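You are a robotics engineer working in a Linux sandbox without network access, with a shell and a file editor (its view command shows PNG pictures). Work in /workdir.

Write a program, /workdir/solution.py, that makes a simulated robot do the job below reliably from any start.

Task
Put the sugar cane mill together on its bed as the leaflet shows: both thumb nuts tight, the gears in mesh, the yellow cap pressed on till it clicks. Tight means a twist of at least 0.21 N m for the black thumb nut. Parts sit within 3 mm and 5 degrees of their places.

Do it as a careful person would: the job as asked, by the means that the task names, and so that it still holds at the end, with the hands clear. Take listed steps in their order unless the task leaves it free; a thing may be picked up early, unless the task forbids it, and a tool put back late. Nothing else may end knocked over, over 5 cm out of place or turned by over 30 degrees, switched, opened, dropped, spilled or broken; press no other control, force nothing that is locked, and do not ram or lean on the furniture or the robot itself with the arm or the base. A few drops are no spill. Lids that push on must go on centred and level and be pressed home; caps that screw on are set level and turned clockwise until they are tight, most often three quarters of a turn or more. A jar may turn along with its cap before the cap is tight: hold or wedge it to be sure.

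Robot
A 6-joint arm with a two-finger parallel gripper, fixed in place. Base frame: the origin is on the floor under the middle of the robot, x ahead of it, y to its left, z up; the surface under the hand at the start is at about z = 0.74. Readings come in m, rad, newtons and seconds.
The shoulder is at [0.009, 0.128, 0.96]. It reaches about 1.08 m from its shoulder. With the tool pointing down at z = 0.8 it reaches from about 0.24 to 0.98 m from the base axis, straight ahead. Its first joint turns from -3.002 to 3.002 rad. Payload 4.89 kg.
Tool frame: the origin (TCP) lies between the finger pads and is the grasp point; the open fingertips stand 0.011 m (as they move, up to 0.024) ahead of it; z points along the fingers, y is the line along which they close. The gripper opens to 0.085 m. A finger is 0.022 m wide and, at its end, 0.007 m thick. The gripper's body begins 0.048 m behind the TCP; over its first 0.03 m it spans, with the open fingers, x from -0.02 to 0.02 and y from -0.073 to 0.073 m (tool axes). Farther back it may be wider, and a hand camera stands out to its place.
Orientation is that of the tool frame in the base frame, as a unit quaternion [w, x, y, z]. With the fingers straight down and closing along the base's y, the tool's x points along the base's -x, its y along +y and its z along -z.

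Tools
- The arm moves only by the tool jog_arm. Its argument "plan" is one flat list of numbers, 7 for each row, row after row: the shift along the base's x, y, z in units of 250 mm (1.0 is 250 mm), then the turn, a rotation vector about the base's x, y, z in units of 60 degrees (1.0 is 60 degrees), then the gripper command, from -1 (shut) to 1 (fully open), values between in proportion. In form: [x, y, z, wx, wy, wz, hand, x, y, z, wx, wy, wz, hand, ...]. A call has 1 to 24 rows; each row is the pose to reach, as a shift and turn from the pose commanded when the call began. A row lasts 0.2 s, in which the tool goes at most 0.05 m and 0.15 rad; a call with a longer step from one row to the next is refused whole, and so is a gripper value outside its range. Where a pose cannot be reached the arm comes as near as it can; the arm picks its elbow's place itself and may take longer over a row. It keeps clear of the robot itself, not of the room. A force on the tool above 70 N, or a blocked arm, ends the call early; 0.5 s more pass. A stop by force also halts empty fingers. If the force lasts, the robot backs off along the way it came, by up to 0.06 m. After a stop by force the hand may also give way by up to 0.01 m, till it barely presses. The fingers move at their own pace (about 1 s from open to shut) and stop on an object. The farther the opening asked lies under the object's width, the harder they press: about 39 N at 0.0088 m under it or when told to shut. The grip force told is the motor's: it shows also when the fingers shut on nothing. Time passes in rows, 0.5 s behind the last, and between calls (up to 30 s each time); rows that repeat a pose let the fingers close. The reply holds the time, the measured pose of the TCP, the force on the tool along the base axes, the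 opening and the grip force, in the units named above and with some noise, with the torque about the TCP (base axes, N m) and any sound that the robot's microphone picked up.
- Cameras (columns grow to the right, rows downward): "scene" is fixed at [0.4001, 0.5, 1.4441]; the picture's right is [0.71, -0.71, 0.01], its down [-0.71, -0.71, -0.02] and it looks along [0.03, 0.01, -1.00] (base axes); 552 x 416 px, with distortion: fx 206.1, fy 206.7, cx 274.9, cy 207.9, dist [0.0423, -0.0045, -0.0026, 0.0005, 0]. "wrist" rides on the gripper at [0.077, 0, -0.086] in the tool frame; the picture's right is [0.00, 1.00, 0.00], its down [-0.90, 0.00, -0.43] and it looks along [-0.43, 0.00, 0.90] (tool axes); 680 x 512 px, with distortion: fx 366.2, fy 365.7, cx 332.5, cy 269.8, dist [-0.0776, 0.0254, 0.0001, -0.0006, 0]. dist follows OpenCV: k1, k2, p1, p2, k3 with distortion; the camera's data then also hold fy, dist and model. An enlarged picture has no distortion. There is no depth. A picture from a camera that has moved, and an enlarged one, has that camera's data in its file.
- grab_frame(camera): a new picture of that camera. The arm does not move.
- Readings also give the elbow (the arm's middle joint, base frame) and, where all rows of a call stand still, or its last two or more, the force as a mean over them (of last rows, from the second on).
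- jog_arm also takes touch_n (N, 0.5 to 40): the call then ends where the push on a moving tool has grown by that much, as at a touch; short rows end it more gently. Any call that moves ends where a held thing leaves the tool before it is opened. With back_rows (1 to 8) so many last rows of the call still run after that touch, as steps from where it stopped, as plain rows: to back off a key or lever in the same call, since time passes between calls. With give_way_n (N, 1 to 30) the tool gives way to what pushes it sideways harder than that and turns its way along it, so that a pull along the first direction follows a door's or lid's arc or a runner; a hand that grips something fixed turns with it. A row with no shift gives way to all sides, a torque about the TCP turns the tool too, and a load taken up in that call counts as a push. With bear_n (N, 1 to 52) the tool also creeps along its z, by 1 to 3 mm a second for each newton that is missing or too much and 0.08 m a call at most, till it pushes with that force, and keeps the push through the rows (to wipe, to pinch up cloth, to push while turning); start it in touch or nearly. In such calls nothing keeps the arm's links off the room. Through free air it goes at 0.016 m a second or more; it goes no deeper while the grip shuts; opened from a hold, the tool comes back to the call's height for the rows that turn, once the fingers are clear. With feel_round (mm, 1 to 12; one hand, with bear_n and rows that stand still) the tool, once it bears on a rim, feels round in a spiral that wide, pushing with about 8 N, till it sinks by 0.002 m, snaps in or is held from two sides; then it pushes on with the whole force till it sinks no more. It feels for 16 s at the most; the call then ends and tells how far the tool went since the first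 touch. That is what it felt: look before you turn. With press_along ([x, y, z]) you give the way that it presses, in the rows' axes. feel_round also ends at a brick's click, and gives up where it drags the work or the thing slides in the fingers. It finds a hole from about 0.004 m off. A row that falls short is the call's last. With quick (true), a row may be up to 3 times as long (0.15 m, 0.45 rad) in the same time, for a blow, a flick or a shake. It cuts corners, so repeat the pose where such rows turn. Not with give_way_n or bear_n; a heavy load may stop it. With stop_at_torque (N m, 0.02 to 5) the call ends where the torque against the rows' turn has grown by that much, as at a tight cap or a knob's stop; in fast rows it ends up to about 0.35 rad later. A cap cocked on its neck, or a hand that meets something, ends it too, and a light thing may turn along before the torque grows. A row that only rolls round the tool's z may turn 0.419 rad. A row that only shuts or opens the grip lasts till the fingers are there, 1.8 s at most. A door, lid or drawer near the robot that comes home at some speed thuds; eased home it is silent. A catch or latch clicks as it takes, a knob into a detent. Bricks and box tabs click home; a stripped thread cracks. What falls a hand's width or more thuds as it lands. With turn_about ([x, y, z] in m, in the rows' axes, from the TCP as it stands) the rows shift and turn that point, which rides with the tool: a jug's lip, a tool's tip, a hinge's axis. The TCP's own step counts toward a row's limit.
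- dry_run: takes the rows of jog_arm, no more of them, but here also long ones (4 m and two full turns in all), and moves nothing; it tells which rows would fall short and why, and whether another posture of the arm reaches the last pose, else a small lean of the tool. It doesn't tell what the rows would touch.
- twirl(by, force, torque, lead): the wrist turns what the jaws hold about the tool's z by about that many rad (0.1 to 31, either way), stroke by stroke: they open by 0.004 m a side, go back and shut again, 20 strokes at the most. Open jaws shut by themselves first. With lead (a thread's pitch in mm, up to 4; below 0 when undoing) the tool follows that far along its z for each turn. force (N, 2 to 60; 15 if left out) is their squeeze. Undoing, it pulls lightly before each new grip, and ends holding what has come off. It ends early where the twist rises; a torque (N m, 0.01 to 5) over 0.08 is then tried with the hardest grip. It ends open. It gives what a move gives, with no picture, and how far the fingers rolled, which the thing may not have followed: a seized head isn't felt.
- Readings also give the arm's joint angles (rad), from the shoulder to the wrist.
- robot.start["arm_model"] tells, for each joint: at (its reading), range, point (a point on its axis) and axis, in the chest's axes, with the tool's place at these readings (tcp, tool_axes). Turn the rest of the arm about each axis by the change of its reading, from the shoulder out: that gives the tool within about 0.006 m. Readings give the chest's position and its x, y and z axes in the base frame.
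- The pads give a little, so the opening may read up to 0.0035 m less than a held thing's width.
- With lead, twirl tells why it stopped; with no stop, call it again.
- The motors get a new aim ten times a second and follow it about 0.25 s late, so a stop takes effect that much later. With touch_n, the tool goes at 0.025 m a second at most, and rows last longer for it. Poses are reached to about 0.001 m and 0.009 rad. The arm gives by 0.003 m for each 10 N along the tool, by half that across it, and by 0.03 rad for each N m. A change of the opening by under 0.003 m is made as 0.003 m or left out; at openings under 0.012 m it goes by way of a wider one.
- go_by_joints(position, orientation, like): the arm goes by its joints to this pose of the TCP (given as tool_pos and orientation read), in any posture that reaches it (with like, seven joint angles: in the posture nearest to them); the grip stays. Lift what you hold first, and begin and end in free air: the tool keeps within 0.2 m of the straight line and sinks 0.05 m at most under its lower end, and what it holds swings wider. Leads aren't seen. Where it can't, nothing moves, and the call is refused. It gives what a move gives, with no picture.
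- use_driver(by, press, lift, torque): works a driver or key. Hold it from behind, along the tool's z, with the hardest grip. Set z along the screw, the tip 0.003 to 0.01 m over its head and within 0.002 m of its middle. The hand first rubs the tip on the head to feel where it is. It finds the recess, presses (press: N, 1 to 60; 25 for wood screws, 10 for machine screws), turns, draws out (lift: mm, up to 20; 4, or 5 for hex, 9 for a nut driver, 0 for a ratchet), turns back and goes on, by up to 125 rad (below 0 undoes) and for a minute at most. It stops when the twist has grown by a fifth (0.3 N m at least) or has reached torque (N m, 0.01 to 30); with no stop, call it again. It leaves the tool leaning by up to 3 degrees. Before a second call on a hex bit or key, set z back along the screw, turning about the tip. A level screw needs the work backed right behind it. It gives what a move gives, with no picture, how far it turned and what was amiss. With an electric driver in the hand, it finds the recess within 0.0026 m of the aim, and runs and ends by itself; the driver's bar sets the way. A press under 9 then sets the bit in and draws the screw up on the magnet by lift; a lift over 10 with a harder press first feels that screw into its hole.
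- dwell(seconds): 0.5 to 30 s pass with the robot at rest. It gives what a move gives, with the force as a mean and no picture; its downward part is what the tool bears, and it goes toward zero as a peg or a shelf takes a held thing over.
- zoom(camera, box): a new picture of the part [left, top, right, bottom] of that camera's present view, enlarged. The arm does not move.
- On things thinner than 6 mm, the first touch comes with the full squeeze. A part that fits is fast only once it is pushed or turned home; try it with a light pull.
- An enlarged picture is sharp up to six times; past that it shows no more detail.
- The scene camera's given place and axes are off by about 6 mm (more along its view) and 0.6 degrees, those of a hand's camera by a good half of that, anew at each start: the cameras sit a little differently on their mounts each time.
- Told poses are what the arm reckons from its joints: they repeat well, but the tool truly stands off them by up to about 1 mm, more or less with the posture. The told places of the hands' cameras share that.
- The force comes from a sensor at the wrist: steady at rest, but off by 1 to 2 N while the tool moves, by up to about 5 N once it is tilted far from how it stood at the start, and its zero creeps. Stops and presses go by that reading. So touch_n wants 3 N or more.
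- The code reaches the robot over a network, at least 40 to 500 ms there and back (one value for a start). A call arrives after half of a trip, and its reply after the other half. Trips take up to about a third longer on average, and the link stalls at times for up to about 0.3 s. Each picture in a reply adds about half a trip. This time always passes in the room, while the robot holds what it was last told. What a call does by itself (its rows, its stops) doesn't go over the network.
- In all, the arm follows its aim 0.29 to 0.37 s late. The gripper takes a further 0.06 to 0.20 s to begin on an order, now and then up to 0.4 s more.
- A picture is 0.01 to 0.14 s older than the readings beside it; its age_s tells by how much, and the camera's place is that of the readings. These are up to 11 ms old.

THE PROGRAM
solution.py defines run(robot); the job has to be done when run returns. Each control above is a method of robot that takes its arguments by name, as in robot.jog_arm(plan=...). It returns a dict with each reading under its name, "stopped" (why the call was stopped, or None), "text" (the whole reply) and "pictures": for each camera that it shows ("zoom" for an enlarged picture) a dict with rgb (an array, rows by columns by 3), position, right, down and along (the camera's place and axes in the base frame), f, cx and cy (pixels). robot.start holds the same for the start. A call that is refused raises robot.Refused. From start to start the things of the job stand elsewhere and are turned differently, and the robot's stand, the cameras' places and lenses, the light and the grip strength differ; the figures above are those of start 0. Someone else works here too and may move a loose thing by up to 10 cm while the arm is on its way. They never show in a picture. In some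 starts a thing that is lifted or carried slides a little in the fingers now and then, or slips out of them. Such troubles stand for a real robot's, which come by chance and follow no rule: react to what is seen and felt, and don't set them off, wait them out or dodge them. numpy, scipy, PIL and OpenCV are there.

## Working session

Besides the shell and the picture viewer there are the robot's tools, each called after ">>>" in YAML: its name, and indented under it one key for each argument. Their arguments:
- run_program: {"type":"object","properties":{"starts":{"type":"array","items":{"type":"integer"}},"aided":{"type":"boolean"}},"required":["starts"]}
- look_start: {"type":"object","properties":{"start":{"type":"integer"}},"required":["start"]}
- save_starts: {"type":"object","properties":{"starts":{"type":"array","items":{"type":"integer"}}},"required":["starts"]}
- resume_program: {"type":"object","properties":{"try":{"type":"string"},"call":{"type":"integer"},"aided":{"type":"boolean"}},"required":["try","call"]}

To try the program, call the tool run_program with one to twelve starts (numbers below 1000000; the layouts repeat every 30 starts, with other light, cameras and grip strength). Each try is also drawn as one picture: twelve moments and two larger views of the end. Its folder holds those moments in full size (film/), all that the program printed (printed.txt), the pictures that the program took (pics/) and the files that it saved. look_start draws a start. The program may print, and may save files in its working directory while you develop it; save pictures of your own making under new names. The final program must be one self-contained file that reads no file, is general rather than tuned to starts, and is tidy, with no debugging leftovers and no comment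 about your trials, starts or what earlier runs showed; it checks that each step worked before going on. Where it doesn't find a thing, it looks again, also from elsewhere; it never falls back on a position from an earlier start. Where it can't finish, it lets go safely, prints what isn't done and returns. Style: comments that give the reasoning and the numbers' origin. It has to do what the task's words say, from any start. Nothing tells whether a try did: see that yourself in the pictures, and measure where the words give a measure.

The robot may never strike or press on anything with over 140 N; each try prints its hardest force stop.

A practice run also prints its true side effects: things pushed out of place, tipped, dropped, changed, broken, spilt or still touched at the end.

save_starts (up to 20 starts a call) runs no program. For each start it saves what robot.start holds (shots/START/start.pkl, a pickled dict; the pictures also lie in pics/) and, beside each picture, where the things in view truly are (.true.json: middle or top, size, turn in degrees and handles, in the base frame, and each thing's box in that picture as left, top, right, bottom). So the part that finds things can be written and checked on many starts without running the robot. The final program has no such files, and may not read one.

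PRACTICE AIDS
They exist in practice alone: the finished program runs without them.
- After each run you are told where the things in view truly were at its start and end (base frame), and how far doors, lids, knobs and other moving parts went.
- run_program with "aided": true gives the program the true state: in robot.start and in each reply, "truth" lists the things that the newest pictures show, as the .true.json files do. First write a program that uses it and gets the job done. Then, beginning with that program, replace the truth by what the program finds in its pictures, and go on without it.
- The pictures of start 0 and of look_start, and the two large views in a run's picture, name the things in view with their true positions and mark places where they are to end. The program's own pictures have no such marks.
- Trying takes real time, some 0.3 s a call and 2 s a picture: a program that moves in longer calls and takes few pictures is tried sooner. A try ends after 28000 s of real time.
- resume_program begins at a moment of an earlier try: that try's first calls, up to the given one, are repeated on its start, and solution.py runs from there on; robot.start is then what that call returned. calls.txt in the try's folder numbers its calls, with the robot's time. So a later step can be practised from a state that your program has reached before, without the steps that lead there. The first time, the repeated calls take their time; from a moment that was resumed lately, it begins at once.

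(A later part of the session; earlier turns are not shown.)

```bash
cd /workdir && cat src/90_job.py
```

```text
# ---------------------------------------------------------------------------- the job

MOST_GOES = 10                            # at one step, counting those that only move a part out or aside
THREAD_PITCH = 1.25 * MM                  # of the studs, which are M8
NUT_TORQUE = 0.3                          # N m: well over the 0.21 asked, far under what strips M8
FREE_ABOVE = {NUT: 7.5 * MM, CAP: 1 * MM}               # where a part meets its thread or its catch
# Every edge that a part can catch on is 9 mm or more above its seat. Nearer than this it is past
# them all and its own weight takes it home, while a picture tells its height to 4 mm only.
PAST_CATCHES = 5.5 * MM
SWAY = {GEAR: 12 * DEG, CRANK: 8 * DEG, PLATE: 1 * DEG}     # turns that find a square, a tooth gap or the studs


class Hold:
    """A part in the fingers; `pose` is its pose in the tool's axes."""

    def __init__(self, arm, plan):
        self.arm, self.part, self.grasp = arm, plan.part, plan.grasp
        # The pads centre the part and square it up; the rest of the hand's small miss remains.
        miss = six_of(inverse(arm.pose) @ self.part.pose @ self.grasp.tool)
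        self.pose = twist(miss * (1, 0, 1, 0, 1, 0)) @ inverse(self.grasp.tool)

    @property
    def thing(self):
        return self.part.kind.at(self.arm.pose @ self.pose)

    def height(self, goal):
        return self.thing.pose[2, 3] - goal[2, 3]

    def follow_slide(self):
        """Look at the part and allow for how it has slid or tilted between the pads; whether it was seen."""
        arm, shape = self.arm, self.part.shape
        views = [arm.picture(self.thing.middle, 0.03 + 3 * shape.size)]
        pose, pads, axes = self.thing.pose, arm.pose @ shift(z=self.grasp.tip - 8 * MM), arm.pose[:3, :3].T
        spread = [1 * MM, 0.3 * MM, 1 * MM, 0.005, 0.02, 0.04 if self.part.kind is GEAR else 0.003]
        # Depth and tilt show poorly, so the simpler explanations get a head start: no change, then a plain slide.
        options = [(search(views, shape, [pose], offsets_within(0.7 * MM, 0.35 * MM) @ axes)[0] + 0.08, pose)]
        for tilt, doubt in ((0, 0.02), (16 * DEG, 0.08)):
            poses = [pads @ turn(y=angle) @ inverse(pads) @ pose for angle in spaced(-tilt, tilt, 2 * DEG)]
            slid = search(views, shape, poses, offsets_within(0.01, 0.5 * MM)[:, (0, 2, 1)] @ axes, blur=2.5)[1]
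            slid = fit(views, shape, slid, spread, pads, widths=(3, 2, 1))
            options.append((search(views, shape, [slid])[0] - doubt, slid))
        score, pose = max(options, key=first)
        DEBUG("in hand " + str([round(float(s), 2) for s, _ in options]), 0, score, inverse(arm.pose) @ pose @ inverse(self.pose))
        if score > LIKELY:
            self.pose = inverse(arm.pose) @ pose
        return score > LIKELY


class Job:
    """Carries out the leaflet's steps in their order, going at each again until it is seen to be done."""

    def __init__(self, robot):
        self.robot, self.arm = robot, Arm(robot)
        self.lookout = Lookout(self.arm)
        self.places, self.hold = [], None
        self.lost_at = None         # where a part left the fingers
        self.missed_at = None       # where the look from just above last failed to show a part

    @property
    def scene(self):
        return self.lookout.scene

    def persist(self, name, go):
        """Repeat `go` until it reports success, looking from another side after each setback."""
        for _ in range(MOST_GOES):
            try:
                self.clear_hand()
                if go():
                    self.lookout.bearing = 0.0
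                    return
            except (Setback, self.robot.Refused) as setback:
                print(f"{name}: {setback}")
                self.lookout.bearing = next(self.lookout.bearings)
        raise GiveUp(f"{name}: no success in {MOST_GOES} goes")

    def set_up(self):
        self.lookout.set_up()
        self.places = [Place(self.scene.bed.pose, *step) for step in STEPS]
        return True

    def assemble(self):
        self.persist("finding the mill", self.set_up)
        try:
            self.persist("clearing round the bed", self.clear_ground)
        except GiveUp as reason:
            print(f"{reason}; going on all the same")
        for place in self.places:
            self.persist(place.kind.name, partial(self.go_at, place))
            print(f"{place.kind.name}: fitted")

    # -- one step

    def go_at(self, place):
        """One go at a step, or at moving a part so that the next go can take it; whether the step is done."""
        kind, part = place.kind, None
        # A part that slipped out close to its place may have dropped onto it.
        place.tried |= self.lost_at is not None and np.linalg.norm((self.lost_at - place.pose[:3, 3])[:2]) < 0.03
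        if place.tried and self.scene.missing(kind):
            middle = carry(place.pose, kind.shape.middle)
            part = self.lookout.on_place(place, self.lookout.look(
                middle, 0.28, 0.07 + 2.4 * kind.shape.size, self.lookout.bearing, part=kind.at(place.pose)))
            if self.approve(place, part):
                return True
        if part:
            plan = self.in_place(place, fitting_grasps(kind), part.pose[2, 3] - place.pose[2, 3])
            self.grip(plan)
            self.hold = Hold(self.arm, plan)
        else:
            if place.tried and kind in (GEAR, CRANK):
                self.square_up(place)
            plan = self.plan_for(place)
            if plan is None:
                return False
            self.take(plan)
            self.bring(place, plan.goal)
        if not self.lower(place, plan.goal):
            self.bring(place, plan.goal)
            if not self.lower(place, plan.goal):
                raise Setback("it would not go down to its seat")
        if kind is NUT:
            place.fastened = self.tighten(plan.goal)
        if kind is CAP:
            place.fastened = self.press_home()
        self.let_go(6 * MM, 0.03)
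        self.arm.set_opening(FULL_OPENING)
        view = self.arm.picture(carry(place.pose, kind.shape.middle), 0.05 + 2.4 * kind.shape.size)
        if not self.approve(place, self.lookout.on_place(place, view)):
            raise Setback("it was not seen to be home" if place.fastened else "it is not fast")
        return True

    def approve(self, place, part):
        """Count a step as done if its part is fastened and was seen down on its seat."""
        place.done = bool(part and place.fastened and PAST_CATCHES >
                          apart(part.pose, place.pose) + lean(part.pose[:3, 2]) * part.shape.size)
        if place.done:
            self.scene.fitted.append(place.kind.at(frame(part.pose[:3, :3], place.pose[:3, 3])))
            self.lost_at = None
        return place.done

    def plan_for(self, place):
        """The plan to fit a part that has just been looked at; None if something had to be moved first."""
        scene, kind = self.scene, place.kind
        lost_at, self.lost_at = self.lost_at, None
        if lost_at is not None or place.tried and scene.missing(kind):
            self.lookout.take_stock(place.pose[:3, 3] if lost_at is None else lost_at)
        elif not any(part.kind is kind for part in scene.loose):
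            self.lookout.take_stock()
        parts = [part for part in scene.loose if part.kind is kind]
        if not parts:
            raise Setback("none was found")
        # Of like parts, the nearest that can be taken as it stands goes first and so makes room for the others.
        parts.sort(key=lambda part: apart(part.pose, place.pose))
        ready = (part for part in parts if len(parts) > 1 and Planner(self.arm, scene, part).fitting(place))
        part = next(ready, parts[0])
        if not self.lookout.inspect(part):
            raise Setback("it is no longer where it was")
        # A grasp with next to no room is a last resort; the hand feels its way in, so a miss does no harm.
        for least in (TIGHT, 0.2 * MM):
            plan = Planner(self.arm, scene, part, least).fitting(place)
            if plan or self.make_way(part, least):
                return plan
        raise Setback("there is no room to take it")

    def make_way(self, part, least):
        """Stand a part up at a bare spot or, failing that, move a neighbour away; whether either could be done."""
        gaps = {other: part.distance(other.skin).min() for other in self.scene.loose if other is not part}
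        neighbours = [other for other in gaps if other.kind.holds and gaps[other] < 0.05]
        for other in [part, *sorted(neighbours, key=gaps.get)]:
            plan = Planner(self.arm, self.scene, other, least).staging()
            if plan:
                self.take(plan)
                if plan.grasp.lifts:
                    self.put_down(plan.goal)
                else:
                    self.scene.loose.append(self.let_go(7 * MM))
                return True
        return False

    def clear_ground(self):
        """While the bed is bare, move a part that the growing mill would hem in; whether there was none left."""
        scene = self.scene
        for part in scene.loose:
            if part.kind.holds and scene.bed.distance(part.skin).min() < 0.06:
                step = max(k for k, place in enumerate(self.places) if place.kind is part.kind)
                later = Scene(scene.bed.pose)
                later.leaflet, later.fitted = scene.leaflet, [place.kind.at(place.pose) for place in self.places[:step]]
                if Planner(self.arm, later, part).fitting(self.places[step]) is None:
                    return self.lookout.inspect(part) and not self.make_way(part, TIGHT)
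        return True

    def in_place(self, place, grasps, height=0.0):
        """Hover over a place, ready to pinch what stands `height` above its seat; the plan for that."""
        for grasp in grasps:
            goal = place.turned_for(self.lookout.room(), grasp)
            if goal is not None:
                plan = Plan(place.kind.at(raised(goal, height)), grasp)
                plan.goal = goal
                self.arm.set_opening(plan.opening)
                self.lookout.travel(raised(goal, max(place.mouth, height + grasp.back) + 5 * MM) @ grasp.tool)
                return plan
        raise Setback("there is no room for the hand at its place")

    def square_up(self, place):
        """Pinch the square shaft that a gear or the crank goes on, which turns it the right way."""
        plan = self.in_place(place, [Grasp(place.kind, (0, 0, 3), 8.4, hand_down(k * np.pi / 2)) for k in range(4)])
        self.grip(plan)
        self.arm.set_opening(plan.opening)
        self.arm.move(raised(self.arm.pose, place.mouth + 0.02), speed=0.1)

    # -- taking and letting go

    def take(self, plan):
        """Look at a loose part once more from just above it, grip it, and slide it free if need be."""
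        arm, part, grasp = self.arm, plan.part, plan.grasp
        arm.set_opening(plan.opening)
        self.lookout.travel(part.pose @ grasp.tool @ shift(z=-grasp.back))
        seen = self.scene.confirm(part, [arm.picture(part.middle, 0.05 + 2.4 * part.shape.size)])
        # If a better view has found it at the same place since it was missed, this view is just a poor one.
        if not seen and (self.missed_at is None or apart(self.missed_at, part.pose) > 3 * MM):
            self.missed_at = part.pose
            raise Setback(f"the {part.kind.name} is no longer where it was")
        self.missed_at = None
        arm.move(part.pose @ grasp.tool @ shift(z=5 * MM - grasp.back), speed=0.05)
        self.grip(plan)
        self.scene.loose.remove(part)
        self.hold = Hold(arm, plan)
        # A part under the bed rubs on it with some 10 N.
        if plan.slide.any() and arm.feel(plan.slide + 0.5 * MM * UP, 3 * MM, 22):
            self.scene.failed.append(arm.pose)
            self.scene.loose.append(self.let_go(7 * MM))
            raise Setback(f"the {part.kind.name} would not slide free")

    def grip(self, plan):
        """Feel the way in from the hover and close; without the part's width between the pads, back out."""
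        arm, width = self.arm, plan.grasp.width
        hover, tool = arm.pose, plan.part.pose @ plan.grasp.tool
        if arm.feel(tool[:3, 3] - hover[:3, 3], 3 * MM, 5) and apart(arm.pose, tool) > 2.5 * MM:
            trouble = "the fingers met something on their way in"
        else:
            # From 8.8 mm under a thing's width on, the fingers give their full squeeze.
            arm.set_opening(width - 0.01)
            if self.grips(width):
                return
            trouble = f"the fingers closed to {arm.opening / MM:.0f} mm instead of {width / MM:.0f}"
            arm.set_opening(plan.opening)
        self.scene.failed.append(tool)
        arm.move(hover, speed=0.05)
        raise Setback(trouble)

    def grips(self, width):
        """Whether something of this width is held; the pads give by up to 3.5 mm."""
        return -3.5 * MM < self.arm.opening - width < 1.3 * MM and self.arm.squeeze > 5

    def let_go(self, wider, further=0.0):
        """Open a little and draw back along the fingers; the part as it was left."""
        part, grasp, self.hold = self.hold.thing, self.hold.grasp, None
        self.arm.set_opening(grasp.width + wider)
        self.arm.move(self.arm.pose @ shift(z=-grasp.back - further), speed=0.08)
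        return part

    def carry_over(self, goal, height):
        """Bring the held part to just over `height` above a pose, allowing for how it has slid on the way."""
        arm, hold = self.arm, self.hold
        self.lookout.travel(raised(goal, height + 0.015) @ inverse(hold.pose), hold)
        if not self.grips(hold.grasp.width):
            raise Setback(f"the {hold.part.kind.name} left the fingers")
        # A part that is not seen may hang lower than is thought, so the rest of its way is left to touch.
        if hold.follow_slide():
            arm.move(raised(goal, height + 6 * MM) @ inverse(hold.pose), speed=0.05)
            # A second, short move takes up most of what the joints fell short by.
            arm.move(shift(*(raised(goal, height + 4 * MM) - hold.thing.pose)[:3, 3]) @ arm.pose)

    def put_down(self, goal):
        self.carry_over(goal, 0.0)
        self.arm.feel(-UP * (self.hold.height(goal) + 8 * MM))
        self.scene.loose.append(self.let_go(0.012))

    def clear_hand(self):
        """Put down at a bare spot what a setback has left in the fingers, or note where it was lost."""
        hold = self.hold
        if hold is None:
            return
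        # A part that will not come up is caught on its place, and is safe there.
        if not self.grips(hold.grasp.width) or self.arm.feel(UP * 0.01, 2 * MM, 10):
            self.lost_at = self.let_go(7 * MM, 0.02).middle
            return
        planner = Planner(self.arm, self.scene, hold.thing)
        goal = planner.parking(hold.grasp, inverse(hold.pose))
        if goal is None:
            raise Setback(f"there is nowhere to put the {hold.part.kind.name} down")
        self.put_down(goal)

    # -- fitting

    def bring(self, place, goal):
        self.carry_over(goal, place.mouth)
        place.tried = True
        if place.room_at(self.lookout.room(), goal @ inverse(self.hold.pose), self.hold.grasp) < 0:
            raise Setback("it has slid too far in the fingers")

    def lower(self, place, goal):
        """Feel the held part down, working it in wherever it catches; whether it got to its seat."""
        arm, hold, rest = self.arm, self.hold, FREE_ABOVE.get(place.kind, 0.0)
        # The plate can tip between the pads, so that its middle is only 5 mm up while one end is caught.
        near = 2.5 * MM if place.kind is PLATE else PAST_CATCHES

        def sinks(*forces):
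            for force in forces:
                arm.feel(-UP * (hold.height(goal) - rest + 2.5 * MM), 1.5 * MM, force)
                if hold.height(goal) < rest + 2 * MM:
                    break
            return hold.height(goal) < rest + near

        if sinks(3, 6):
            return True
        # The seats leave about 1 mm of play, so a hole that was missed is felt for within 2 mm, then within 4.
        for reach in (2, 2, 4):
            if place.kind in SWAY:
                yaws = SWAY[place.kind] * np.sin(np.linspace(0, 2 * np.pi, MOST_ROWS + 1))
                arm.follow([about(hold.thing.pose[:3, 3], yaw * UP) @ arm.pose for yaw in yaws], bear_n=4)
                if sinks(4):
                    return True
            arm.jog(np.zeros((5, 6)), bear_n=8, feel_round=reach)
            if not self.grips(hold.grasp.width):
                raise Setback("it left the fingers")
            if sinks(4, 6):
                return True
        return hold.height(goal) < rest + PAST_CATCHES

    def tighten(self, goal):
        """Run the nut down; whether the twist rose to the torque."""
        for _ in range(5):
            # The hand follows the thread, but not on past the seat: a nut that does not run would take it to the plate.
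            turns = (self.hold.height(goal) + 2 * MM) / THREAD_PITCH
            if turns < 0.2:
                break
            reply = self.robot.twirl(by=min(31, 2 * np.pi * turns), lead=THREAD_PITCH / MM, torque=NUT_TORQUE)
            if self.arm.read(reply)["stopped"]:
                return "rose to the torque" in reply["stopped"]
        return False

    def press_home(self):
        """Press the cap on, harder each time, until it is heard to click; whether it was."""
        self.arm.heard = ""
        # The arm gives 1 mm for each 3 N, which the way down allows for.
        for force in (12, 18, 26):
            self.arm.feel(-UP * (2 + force / 3) * MM, 0.5 * MM, force)
            if "snap" in self.arm.heard or "click" in self.arm.heard:
                return True
        return False

    def leave(self):
        """Empty the hand, if need be onto whatever is under it, and take it well above the mill."""
        for empty in (self.clear_hand, self.set_down_here):
            try:
                empty()
                # The mill stands 0.2 m high.
                if self.arm.pose[2, 3] < TABLE_NOMINAL + 0.28:
                    self.arm.move(raised(self.arm.pose, 0.08))
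                return
            except (Setback, self.robot.Refused) as setback:
                print(f"leaving: {setback}")

    def set_down_here(self):
        if self.hold:
            self.arm.feel(-UP * (self.hold.thing.skin[:, 2].min() - self.scene.level + 5 * MM), 3 * MM)
            self.let_go(7 * MM)


def run(robot):
    job = Job(robot)
    try:
        job.assemble()
    except GiveUp as reason:
        print(f"Giving up. {reason}")
    job.leave()
    undone = [kind.name for kind, *_ in STEPS[sum(place.done for place in job.places):]]
    print("Not fitted: " + ", ".join(undone) if undone else "The mill is together: nuts tight, cap clicked on.")
```

View /workdir/runs/023_start20/pics/474_zoom.png

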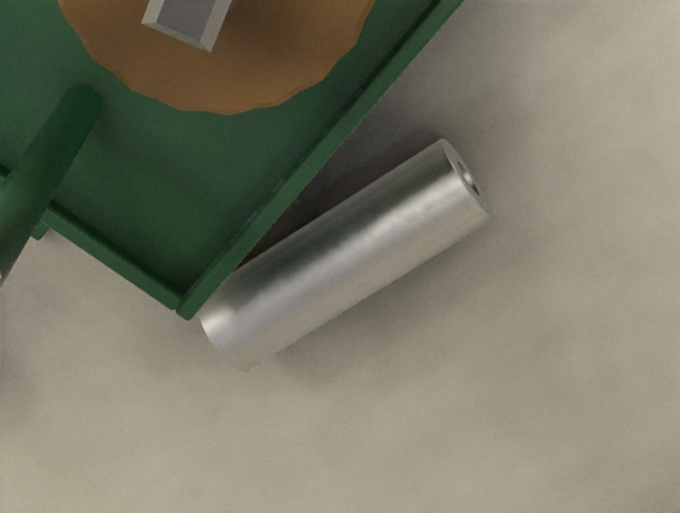

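```bash
cd /workdir && cat src/10_geometry.py src/20_models.py
```

```text
"""Put the sugar cane mill together as its leaflet shows.

The hand camera is calibrated on the bed and the fingers, and the table is surveyed. Then
each part in turn is looked at, taken with a grasp that clears its neighbours, measured in
the fingers, lowered onto its place by feel, let go and looked at again.

Lengths are in metres and angles in radians, except in the tables of shapes (millimetres).
A pose is a 4 x 4 matrix. The parts' sizes were measured in close-up pictures.
"""
import itertools
from functools import cached_property, lru_cache, partial
from operator import itemgetter

import cv2
import numpy as np
from scipy.ndimage import grey_dilation
from scipy.optimize import least_squares
from scipy.sparse import csr_matrix
from scipy.sparse.csgraph import dijkstra
from scipy.spatial import cKDTree
from scipy.spatial.transform import Rotation

MM = 0.001
DEG = np.pi / 180
UP = np.array([0.0, 0.0, 1.0])
first = itemgetter(0)


class Setback(Exception):
    """A step did not work; looking again and repeating it may."""


class GiveUp(Exception):
    """The job cannot be finished."""


# ---------------------------------------------------------------------------- poses

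def frame(axes=np.eye(3), origin=(0, 0, 0)):
    pose = np.eye(4)
    pose[:3, :3], pose[:3, 3] = axes, origin
    return pose


def shift(x=0.0, y=0.0, z=0.0):
    return frame(origin=(x, y, z))


def turn(x=0.0, y=0.0, z=0.0):
    """The pose that is turned by this rotation vector."""
    return frame(Rotation.from_rotvec([x, y, z]).as_matrix())


def twist(six):
    return shift(*six[:3]) @ turn(*six[3:6])


def inverse(pose):
    return frame(pose[:3, :3].T, -pose[:3, :3].T @ pose[:3, 3])


def carry(pose, points):
    """Points given in a pose's own axes, in the axes that the pose is given in."""
    return np.asarray(points, float) @ pose[:3, :3].T + pose[:3, 3]


def turn_between(start, end):
    return Rotation.from_matrix(end[:3, :3] @ start[:3, :3].T).as_rotvec()


def swing(source, target):
    """The shortest rotation vector that turns one unit vector into another."""
    axis = np.cross(source, target)
    size = np.linalg.norm(axis)
    return axis / max(size, 1e-12) * np.arctan2(size, np.dot(source, target))


def turned(pose, rotation):
    """A pose turned about its own origin by a rotation vector in the outer axes."""
    return frame(turn(*rotation)[:3, :3] @ pose[:3, :3], pose[:3, 3])


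def raised(pose, height):
    return shift(z=height) @ pose


def heading(vector):
    return np.arctan2(vector[1], vector[0])


def wrap(angle, period=2 * np.pi):
    return (angle + period / 2) % period - period / 2


def lean(axis):
    """The angle between an axis and the vertical, up or down."""
    return np.arccos(min(1.0, abs(axis[2])))


def upright(pose):
    return pose[2, 2] > np.cos(8 * DEG)


def about(point, rotation):
    return shift(*point) @ turn(*rotation) @ shift(*-point)


def six_of(pose):
    """The shift and the rotation vector that `twist` makes into this pose."""
    return np.r_[pose[:3, 3], Rotation.from_matrix(pose[:3, :3]).as_rotvec()]


def apart(one, other):
    return np.linalg.norm(one[:3, 3] - other[:3, 3])


def between(start, end, share, roll=None):
    """A pose on the straight way between two: it tips the shortest way and rolls about its z."""
    tip = swing(start[:3, 2], end[:3, 2])
    shortest = turn_between(turned(start, tip), end) @ end[:3, 2]
    roll = shortest if roll is None else roll + wrap(shortest - roll)
    return shift(*(end[:3, 3] - start[:3, 3]) * share) @ turned(start, tip * share) @ turn(z=roll * share)


def hand_down(yaw, pitch=0.0):
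    """Fingers down, the camera looking towards `yaw`; a positive pitch makes it look steeper."""
    return turn(z=yaw) @ turn(y=np.pi + pitch)


# ---------------------------------------------------------------------------- shapes

def spaced(low, high, step):
    return np.linspace(low, high, int(np.ceil(abs(high - low) / step)) + 1)


def ring_edge(radius, z, x, y, step):
    """Edge samples, each a point and the edge's direction there."""
    count = int(np.clip(2 * np.pi * radius / step, 12, 72))
    angle = (np.arange(count) + 0.5) * 2 * np.pi / count
    cos, sin = np.cos(angle), np.sin(angle)
    return np.c_[x + radius * cos, y + radius * sin, z + 0 * cos, -sin, cos, 0 * cos]


def line_edge(start, end, step):
    along = np.subtract(end, start)
    length = np.linalg.norm(along)
    count = int(np.clip(length / step, 1, 30))
    share = (np.arange(count)[:, None] + 0.5) / count
    return np.c_[start + share * along, np.tile(along / length, (count, 1))]


def outline(corners):
    return list(zip(corners, corners[1:] + corners[:1]))


def box_lines(x0, x1, y0, y1, z0, z1):
    low, high = ([(x0, y0, z), (x1, y0, z), (x1, y1, z), (x0, y1, z)] for z in (z0, z1))
    return outline(low) + outline(high) + list(zip(low, high))


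def drum_table(drums):
    return np.array([(*drum, 0, 0)[:5] for drum in drums], float).reshape(-1, 5) * MM


class Shape:
    """A rigid thing made of upright drums and boxes, with the edges that a camera sees of it.

    drums: (radius, low, high, x, y); boxes: (x0, x1, y0, y1, z0, z1); rims: (radius, z, x, y)
    of holes; lines: pairs of points. Plain drums and boxes hide things but show no edges; tapers
    (lower radius, upper radius, low, high, x, y) show only their outline. `hull` stands in for the
    shape where room is reckoned.
    """

    def __init__(self, drums=(), boxes=(), rims=(), lines=(), plain_drums=(), plain_boxes=(), tapers=(), hull=None):
        self.walls = [(drum[0], *drum) for drum in drum_table(drums)] + [np.multiply(row, MM) for row in tapers]
        self.drums = drum_table([*drums, *plain_drums])
        self.boxes = np.array([*boxes, *plain_boxes], float).reshape(-1, 6) * MM
        self.rings = [np.array((*rim, 0, 0)[:4]) * MM for rim in rims]
        self.rings += [(r, z, x, y) for r, low, high, x, y in drum_table(drums) for z in (low, high)]
        self.lines = np.array([*lines, *(line for box in boxes for line in box_lines(*box))], float) * MM
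        self.hull = hull or self
        self._fixed_edges = {}

    def edges(self, eye, step):
        """Samples of the edges and drum outlines that can be seen from `eye`."""
        grade = round(np.log(step) * 3)
        if grade not in self._fixed_edges:
            self._fixed_edges[grade] = np.vstack([ring_edge(*ring, step) for ring in self.rings]
                                                 + [line_edge(*line, step) for line in self.lines])
        found = [self._fixed_edges[grade]]
        for lower, upper, low, high, x, y in self.walls:
            # The outline runs along the tangents from the eye to the wall, drawn out to the eye's height.
            away, radius = eye[:2] - (x, y), lower + (upper - lower) * (eye[2] - low) / (high - low)
            if np.linalg.norm(away) > abs(radius):
                half = np.arccos(radius / np.linalg.norm(away))
                for angle in (heading(away) - half, heading(away) + half):
                    out = np.array([np.cos(angle), np.sin(angle), 0])
                    found.append(line_edge(lower * out + (x, y, low), upper * out + (x, y, high), step))
        found = np.vstack(found)
        return found[~self.hides(found[:, :3], eye)]

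    def hides(self, points, eye, grown=-0.15 * MM):
        """Which points lie behind the thing; it is shrunk a little so as not to hide its own skin."""
        ray = eye - points
        ray = np.where(np.abs(ray) < 1e-9, 1e-9, ray)
        cuts = [(self.boxes[:, None, k::2] + side * grown - points) / ray for k, side in ((0, -1), (1, 1))]
        enter, leave = np.minimum(*cuts).max(2), np.maximum(*cuts).min(2)
        hidden = (np.maximum(enter, 0) < np.minimum(leave, 1)).any(0)
        flat = (ray[:, :2] ** 2).sum(1)
        for radius, low, high, x, y in self.drums:
            off = points[:, :2] - (x, y)
            middle = -(off * ray[:, :2]).sum(1) / flat
            half = middle ** 2 - ((off ** 2).sum(1) - (radius + grown) ** 2) / flat
            half = np.sqrt(np.maximum(half, 0))
            cuts = (low - grown - points[:, 2]) / ray[:, 2], (high + grown - points[:, 2]) / ray[:, 2]
            enter = np.maximum(middle - half, np.minimum(*cuts))
            leave = np.minimum(middle + half, np.maximum(*cuts))
            hidden |= np.maximum(enter, 0) < np.minimum(leave, 1)
        return hidden

    def distance(self, points):
        """Signed distances from points to the hull."""
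        outs = [np.maximum(box[0::2] - points, points - box[1::2]).T for box in self.hull.boxes]
        outs += [(np.hypot(points[:, 0] - x, points[:, 1] - y) - radius,
                  np.maximum(low - points[:, 2], points[:, 2] - high), np.full(len(points), -1.0))
                 for radius, low, high, x, y in self.hull.drums]
        outs = np.array(outs)
        return (np.sqrt((np.maximum(outs, 0) ** 2).sum(1)) + np.minimum(outs.max(1), 0)).min(0)

    @cached_property
    def corners(self):
        """The extreme points of the hull's solids."""
        boxes = [list(itertools.product(*box.reshape(3, 2))) for box in self.hull.boxes]
        drums = [ring_edge(r, z, x, y, r / 4)[:, :3] for r, *ends, x, y in self.hull.drums for z in ends]
        return np.vstack(boxes + drums)

    @cached_property
    def clouds(self):
        """Points on each solid of the hull, closer together than a finger is thick unless it is large."""
        clouds = []
        for box in self.hull.boxes:
            sides = [spaced(a, b, max(3.5 * MM, (b - a) / 50)) for a, b in box.reshape(3, 2)]
            grid = np.stack(np.meshgrid(*sides), -1).reshape(-1, 3)
            clouds.append(grid[(np.isclose(grid, box[0::2]) | np.isclose(grid, box[1::2])).any(1)])
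        for radius, low, high, x, y in self.hull.drums:
            rings = [(radius, z) for z in spaced(low, high, 3.5 * MM)]
            rings += [(r, z) for r in spaced(0, radius, 5 * MM)[:-1] for z in (low, high)]
            clouds.append(np.vstack([ring_edge(r, z, x, y, 3.5 * MM)[:, :3] for r, z in rings]))
        return clouds

    @cached_property
    def skin(self):
        return np.vstack(self.clouds)

    @cached_property
    def middle(self):
        return (self.corners.min(0) + self.corners.max(0)) / 2

    @cached_property
    def size(self):
        """The radius of a ball round the middle that holds it."""
        return np.linalg.norm(self.corners - self.middle, axis=1).max()


class Thing:
    """A shape at a pose; `kind` is set for the loose things that are found by their colour."""

    def __init__(self, shape, pose, kind=None):
        self.shape, self.pose, self.kind = shape, pose, kind

    @property
    def skin(self):
        return carry(self.pose, self.shape.skin)

    @property
    def middle(self):
        return carry(self.pose, self.shape.middle)

    def distance(self, points):
        return self.shape.distance(carry(inverse(self.pose), points))

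    def hides(self, points, eye, grown):
        back = inverse(self.pose)
        return self.shape.hides(carry(back, points), carry(back, eye), grown)


# ---------------------------------------------------------------------------- the mill

# The bed's axes: the origin is the middle bush hole in the bed's floor, x runs along the row
# of holes (to the right as the leaflet draws it) and y points away from the spout.
TABLE_NOMINAL = 0.74
FLOOR_HEIGHT = 34 * MM
TABLE_XS, TABLE_YS = (-0.65, 0.65), (-0.27, 0.43)      # the table that the bed is bolted to
ROLLER_XS = (0, -50, 50)
STUD_XS = (-105, 105)
DRAIN_Y = -52
BED_RIMS = [(9.55, 0, x, 0) for x in ROLLER_XS] + [(15.6, 0, 0, DRAIN_Y)]
BED_WALLS = [(-130, 130, -80, -76, 0, 5), (-130, 130, 41, 45, 0, 5),
             (-130, -126, -80, 45, 0, 5), (126, 130, -80, 45, 0, 5)]
BED_SOLIDS = BED_WALLS + [
    (-130, 130, -80, 45, -20, 0),
    (-128, -98, -70, 37, -34, -20), (98, 128, -70, 37, -34, -20),       # feet
    (-154, -128, -13, 13, -34, -26), (128, 154, -13, 13, -34, -26),     # bolted tabs
    (-5, 5, -101, -80, -20, -7)]                                        # spout
STUDS = [(3.9, 0, 100, x, 0) for x in STUD_XS]
BED_HOLES = Shape(rims=BED_RIMS, plain_drums=STUDS, plain_boxes=BED_WALLS)
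BED = Shape(rims=BED_RIMS, plain_drums=STUDS, plain_boxes=BED_SOLIDS,
            lines=outline([(-130, -80, 5), (130, -80, 5), (130, 45, 5), (-130, 45, 5)]))

# The leaflet's board: y runs up its face, which leans back from its foot on the table.
LEAFLET_SLOPE = 62 * DEG
LEAFLET = Shape(plain_boxes=[(-210, 210, 0, 330, -4, 0)],
                lines=outline([(-210, 0, 0), (210, 0, 0), (210, 330, 0), (-210, 330, 0)]))


def square(side, z):
    half = side / 2
    return outline([(half, half, z), (-half, half, z), (-half, -half, z), (half, -half, z)])


def teeth(z):
    """The flanks and tips of a gear's twelve teeth, four of which face the flats of its bore."""
    tooth = [(20, -2.7, z), (24.5, -2.5, z), (28, -1.1, z), (28, 1.1, z), (24.5, 2.5, z), (20, 2.7, z)]
    rows = [carry(turn(z=k * 30 * DEG), tooth) for k in range(12)]
    return [pair for row in rows for pair in zip(row, row[1:])]


def bevelled(radius, low, high, bevel=0.5):
    """A drum with both rims broken, as two drums."""
    return [(radius, low + bevel, high - bevel), (radius - bevel, low, high)]


def roller(square_top, pin=(), lines=()):
    """A roller from the tip of its journal: body, round neck, square shaft and the king's pin."""
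    return Shape(drums=[(5, 2, 16), *bevelled(22.7, 16, 76, 0.8), (6, 76, 87), *pin], plain_drums=[(3.5, 0, 2)],
                 boxes=[(-4.2, 4.2, -4.2, 4.2, 87, square_top)], lines=lines)


def ring_marks(radius, *heights):
    return [(radius * np.cos(a), radius * np.sin(a), z) for z in heights for a in np.arange(8) * np.pi / 4]


class Cue:
    """How to spot a part: `marks` are points within it that show one of the colours from any side, `bare`
    are points that do not, which tell it from a shadow, and `tilts` (degrees) are how it may rest."""

    def __init__(self, colours, marks, tilts=(0,), bare=()):
        self.colours = set(colours.split())
        self.marks, self.bare = np.multiply(marks, MM), np.reshape(bare, (-1, 3)) * MM
        self.tilts = [np.multiply(tilt if np.ndim(tilt) else (0, tilt, 0), DEG) for tilt in tilts]


class Kind:
    """A sort of loose thing. Its own z is its axis as it is fitted, measured from its underside.

    cues: one for the part as it is laid out, and one for how else it may lie after a fall.
    colours: all that it may pass for. period: the turn about z that leaves it looking the same (0 if it
    is round). holds: (x, low, high, width) of upright stretches that the fingers can pinch.
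    """

    def __init__(self, name, count, shape, colours, cues, holds=(), period=0):
        self.name, self.count, self.shape, self.colours = name, count, shape, set(colours.split())
        self.cues, self.holds, self.period = cues, holds, period * DEG
        self.core = cues[0].marks.mean(0)

    def resting(self, tilt, level=0.0):
        """Its pose on a level surface, turned by the rotation vector `tilt`, with its core above the origin."""
        pose = turn(*tilt) @ shift(*-self.core)
        return raised(pose, level - carry(pose, self.shape.skin)[:, 2].min())

    def at(self, pose):
        return Thing(self.shape, pose, self)


# A fit mends some 10 degrees, so after a fall the tilts are tried twice that far apart.
TUMBLED = np.arange(1, 10) * 20


def propped(rolls, pitches):
    """The tilts of a long part that has rolled about its length and has one end propped up."""
    return [six_of(turn(y=pitch * DEG) @ turn(x=roll * DEG))[3:] / DEG for roll in rolls for pitch in pitches]


def roller_cues(colour):
    """A roller stands on a narrow tip, so even as laid out it may have toppled, or lean on something."""
    marks = ring_marks(17, 20, 45, 70)
    return Cue(colour, marks, (0, 90, 75, 60, 45, 30)), Cue(colour, marks, (15, 105, 120, 135, 150))


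SIDE = Kind("side roller", 2, roller(104, lines=square(5.4, 108)), "wood", roller_cues("wood"), [(0, 16, 76, 46)], 90)
KING = Kind("king roller", 1, roller(121, [(3.7, 121, 132)]), "dark shade metal", roller_cues("dark"),
            [(0, 16, 76, 46)], 90)
RACK = Kind("rack", 1,
            Shape(boxes=[(-144, 144, -34, 34, 0, 20)],
                  rims=[(15.6, 20, 109, 0)] + [(5.6, 20, x, 0) for x in (39, -35, -109)]),
            "wood", [Cue("wood", [(x, y, 18) for x in (-138, -70, 0, 70, 138) for y in (-28, 28)])], period=360)
PLATE_MARKS = [(x, y, 8) for x in (-118, -75, -25, 25, 75, 118) for y in (-17, 17)]
PLATE = Kind("top plate", 1,
             Shape(boxes=[(-122, 122, -22, 22, 0, 10)],
                   rims=[(6.5, 10, x, 0) for x in ROLLER_XS] + [(4.7, 10, x, 0) for x in STUD_XS]),
             "green", [Cue("green", PLATE_MARKS),
                       Cue("green", PLATE_MARKS, propped((0, 30, -30, 60, -60, 90), (3, 12, 22, 35)))],
             [(x, 0, 10, 44) for x in (0, -15, 15, -45, 45, -75, 75, -110, 110)], 180)
# The thin disc halfway up a gear's teeth hides their far face.
GEAR = Kind("gear", 3,
            Shape(drums=[(12, 10, 22)], plain_drums=[(20, 0, 10), (28, 4, 6)],
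                  lines=teeth(0) + teeth(10) + square(9.2, 0) + square(9.2, 22),
                  hull=Shape(drums=[(28, 0, 10), (12, 10, 22)])),
            "red", [Cue("red", ring_marks(18, 8)), Cue("red", ring_marks(19, 2, 8) + ring_marks(10, 20), TUMBLED)],
            [(0, 10, 22, 24), (0, 0, 10, 55.5)], 90)
ARM = dict(drums=[(12.5, 0, 12)], boxes=[(10, 117, -8, 8, 3, 11)])
HANDLE = dict(tapers=[(7.2, 10.4, 11, 21.5, 108, 0), (10.4, 11.3, 21.5, 46, 108, 0), (11.3, 8.8, 46, 56, 108, 0)],
              plain_drums=[(7.2, 11, 22, 108, 0), (10.4, 21.5, 47, 108, 0), (8.8, 46, 56, 108, 0)],
              rims=[(7.2, 11.2, 108, 0), (8.8, 56, 108, 0)])
HANDLE_MARKS = np.add(ring_marks(6, 25, 45), (108, 0, 0))
CRANK = Kind("crank", 1,
             Shape(**ARM, **HANDLE, lines=square(9.2, 12),
                   hull=Shape(**ARM, plain_drums=[(11, 11, 53, 108, 0), (7.5, 53, 58, 108, 0)])),
             "wood dark shade metal",
             [Cue("wood", HANDLE_MARKS),
              Cue("wood metal", [(x, 0, 7) for x in range(-5, 116, 15)] + [(108, 0, z) for z in (20, 31, 42, 53)],
                  propped(range(-120, 181, 30), (0, 15, -15, 32, -32)))],
             [(x, 3, 11, 16) for x in (50, 35, 65, 76)] + [(108, 30, 52, 22)], 360)
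BUSH = Kind("bush", 3, Shape(drums=[(9, 0, 12), *bevelled(14, 12, 20)], rims=[(5.4, 20), (5.4, 0)]),
            "yellow",
            [Cue("yellow", ring_marks(11, 17)), Cue("yellow", ring_marks(12, 17) + ring_marks(7, 2), TUMBLED)],
            [(0, 12, 20, 28), (0, 0, 12, 18)])
CAP = Kind("cap", 1,
           Shape(drums=[(11, 0, 11)], rims=[(10.7, 13), (4, 0)],
                 plain_drums=[(10.7, 11, 13), (9.5, 13, 14.3), (6, 14.3, 15.7)]),
           "yellow", [Cue("yellow", ring_marks(7, 9) + [(0, 0, 9)]), Cue("yellow", ring_marks(9, 2, 12), TUMBLED)],
           [(0, 0, 13, 22)])
# Standing, the grey parts show by their dark hollows. Upset, they show only by their many edges.
NUT = Kind("thumb nut", 2, Shape(drums=[(9, 0, 3), *bevelled(14.8, 3, 15)], rims=[(4.2, 15), (4.2, 0)]),
           "dark shade metal",
           [Cue("dark", ring_marks(11, 11), bare=ring_marks(26, 8)), Cue("metal", ring_marks(13, 5, 13), TUMBLED)],
           [(0, 3, 15, 30)])
STRAINER = Kind("strainer", 1, Shape(drums=[(15, 0, 12), *bevelled(19, 12, 21)], rims=[(13, 21)]), "shade metal",
                [Cue("shade", ring_marks(8, 18), bare=ring_marks(16, 21)),
                 Cue("metal", ring_marks(13, 2) + ring_marks(17, 19), (0, *TUMBLED))],
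                [(0, 12, 21, 38), (0, 0, 12, 30)])
PILLAR = Kind("pillar", 2, Shape(drums=bevelled(11, 0, 70), rims=[(4.4, 70), (4.4, 0)]), "shade metal",
              [Cue("shade", ring_marks(2, 70), bare=ring_marks(8, 70)),
               Cue("metal", ring_marks(9, 3, 35, 67), (90, 75, 60, 45, 30))], [(0, 0, 70, 22)])
# Large and plainly coloured things first, so that their holes and shadows are accounted for.
KINDS = [RACK, PLATE, GEAR, SIDE, KING, CRANK, BUSH, CAP, NUT, STRAINER, PILLAR]
# Squares, whose turn shows only in a close-up, and the steps in which it is open to doubt.
SQUARES = {SIDE: (Shape(boxes=[(-4.2, 4.2, -4.2, 4.2, 87, 104)]), 2 * DEG),
           KING: (Shape(boxes=[(-4.2, 4.2, -4.2, 4.2, 87, 121)]), 2 * DEG),
           GEAR: (Shape(lines=square(9.2, 22), hull=Shape(drums=[(12, 21, 22)])), 30 * DEG)}

# The leaflet's steps in their order: the part, its seat in the bed's axes, its turn there, and the
# height above the seat at which it first meets a hole or a shaft. With a tooth of the king's gear
# pointing along the row, the side gears mesh when they stand half a tooth (15 degrees) round.
STEPS = ([(STRAINER, (0, DRAIN_Y, -12), 0, 12)]
         + [(BUSH, (x, 0, -12), 0, 12) for x in ROLLER_XS]
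         + [(KING, (0, 0, -8), 0, 16)] + [(SIDE, (x, 0, -8), 15, 16) for x in ROLLER_XS[1:]]
         + [(PILLAR, (x, 0, 0), 0, 100) for x in STUD_XS]
         + [(PLATE, (0, 0, 70), 0, 55)]
         + [(NUT, (x, 0, 80), 0, 20) for x in STUD_XS]
         + [(GEAR, (0, 0, 80), 0, 45)] + [(GEAR, (x, 0, 80), 15, 21) for x in ROLLER_XS[1:]]
         + [(CRANK, (0, 0, 102), 0, 23), (CAP, (0, 0, 115), 0, 10)])


# ---------------------------------------------------------------------------- the hand

# Where the hand camera is meant to sit in the tool's axes: right, down, along and place.
CAMERA_TILT = 25.5 * DEG
MOUNT = shift(0.077, 0, -0.086) @ turn(y=-CAMERA_TILT) @ turn(z=np.pi / 2)
FULL_OPENING = 0.085
# Crisp edges of the wide open fingers: their bevels, their pads and their ends.
FINGER_EDGES = np.vstack([line_edge(np.multiply(a, (1, side, 1)) * MM, np.multiply(b, (1, side, 1)) * MM, 0.7 * MM)
                          for side in (1, -1) for a, b in [
                              ((11, 44.37, 4), (11, 44.37, -21)), ((11, 49.54, 4), (11, 49.54, -21)),
                              ((11, 44.6, 7.45), (11, 48.6, 7.45)), ((-11, 42.93, 3), (-11, 42.93, -19)),
                              ((-5, 42.6, 10.15), (5, 42.6, 10.15))]])


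def fingertip(opening):
    """How far the tips stand ahead of the TCP: 10.3 mm when open, then on the arc of a 57 mm link."""
    return (np.sqrt(57.2 ** 2 - (opening / MM / 2 - 5.3) ** 2) - 33.0) * MM


@lru_cache(64)
def hand_shape(opening, whole=True):
    """The gripper in the tool's axes, by its data and pictures of it; if `whole`, with its camera and the wrist."""
    pad, tip = opening / MM / 2, fingertip(opening) / MM
    finger = [(-11, 11, pad, pad + 7, tip - 38, tip),
              (-8, 8, pad + 7, pad + 13, tip - 38, tip - 6),
              (-19.5, 19.5, pad + 1, pad + 16, tip - 52, tip - 37),
              (-14, 14, pad + 16, pad + 34, tip - 60, tip - 42),
              (-14, 14, pad + 20, max(50, pad + 34), tip - 72, tip - 55),
              (-19.5, 19.5, max(pad - 12, 3), pad + 12, tip - 68, tip - 50)]
    other = [(x0, x1, -y1, -y0, z0, z1) for x0, x1, y0, y1, z0, z1 in finger]
    body = [(-19.5, 19.5, -30, 30, -100, -48), (-19.5, 19.5, -72, 72, -98, tip - 68)]
    fittings = [(-56, -30, -14, 14, -123, -83), (30, 70, -8, 8, -128, -102), (62, 99, -15, 15, -117, -81)]
    wrist = [(39, -190, -99), (60, -300, -190)]
    if not whole:
        return Shape(plain_boxes=finger + other + body)
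    return Shape(plain_boxes=finger + other + body + fittings, plain_drums=wrist)
```

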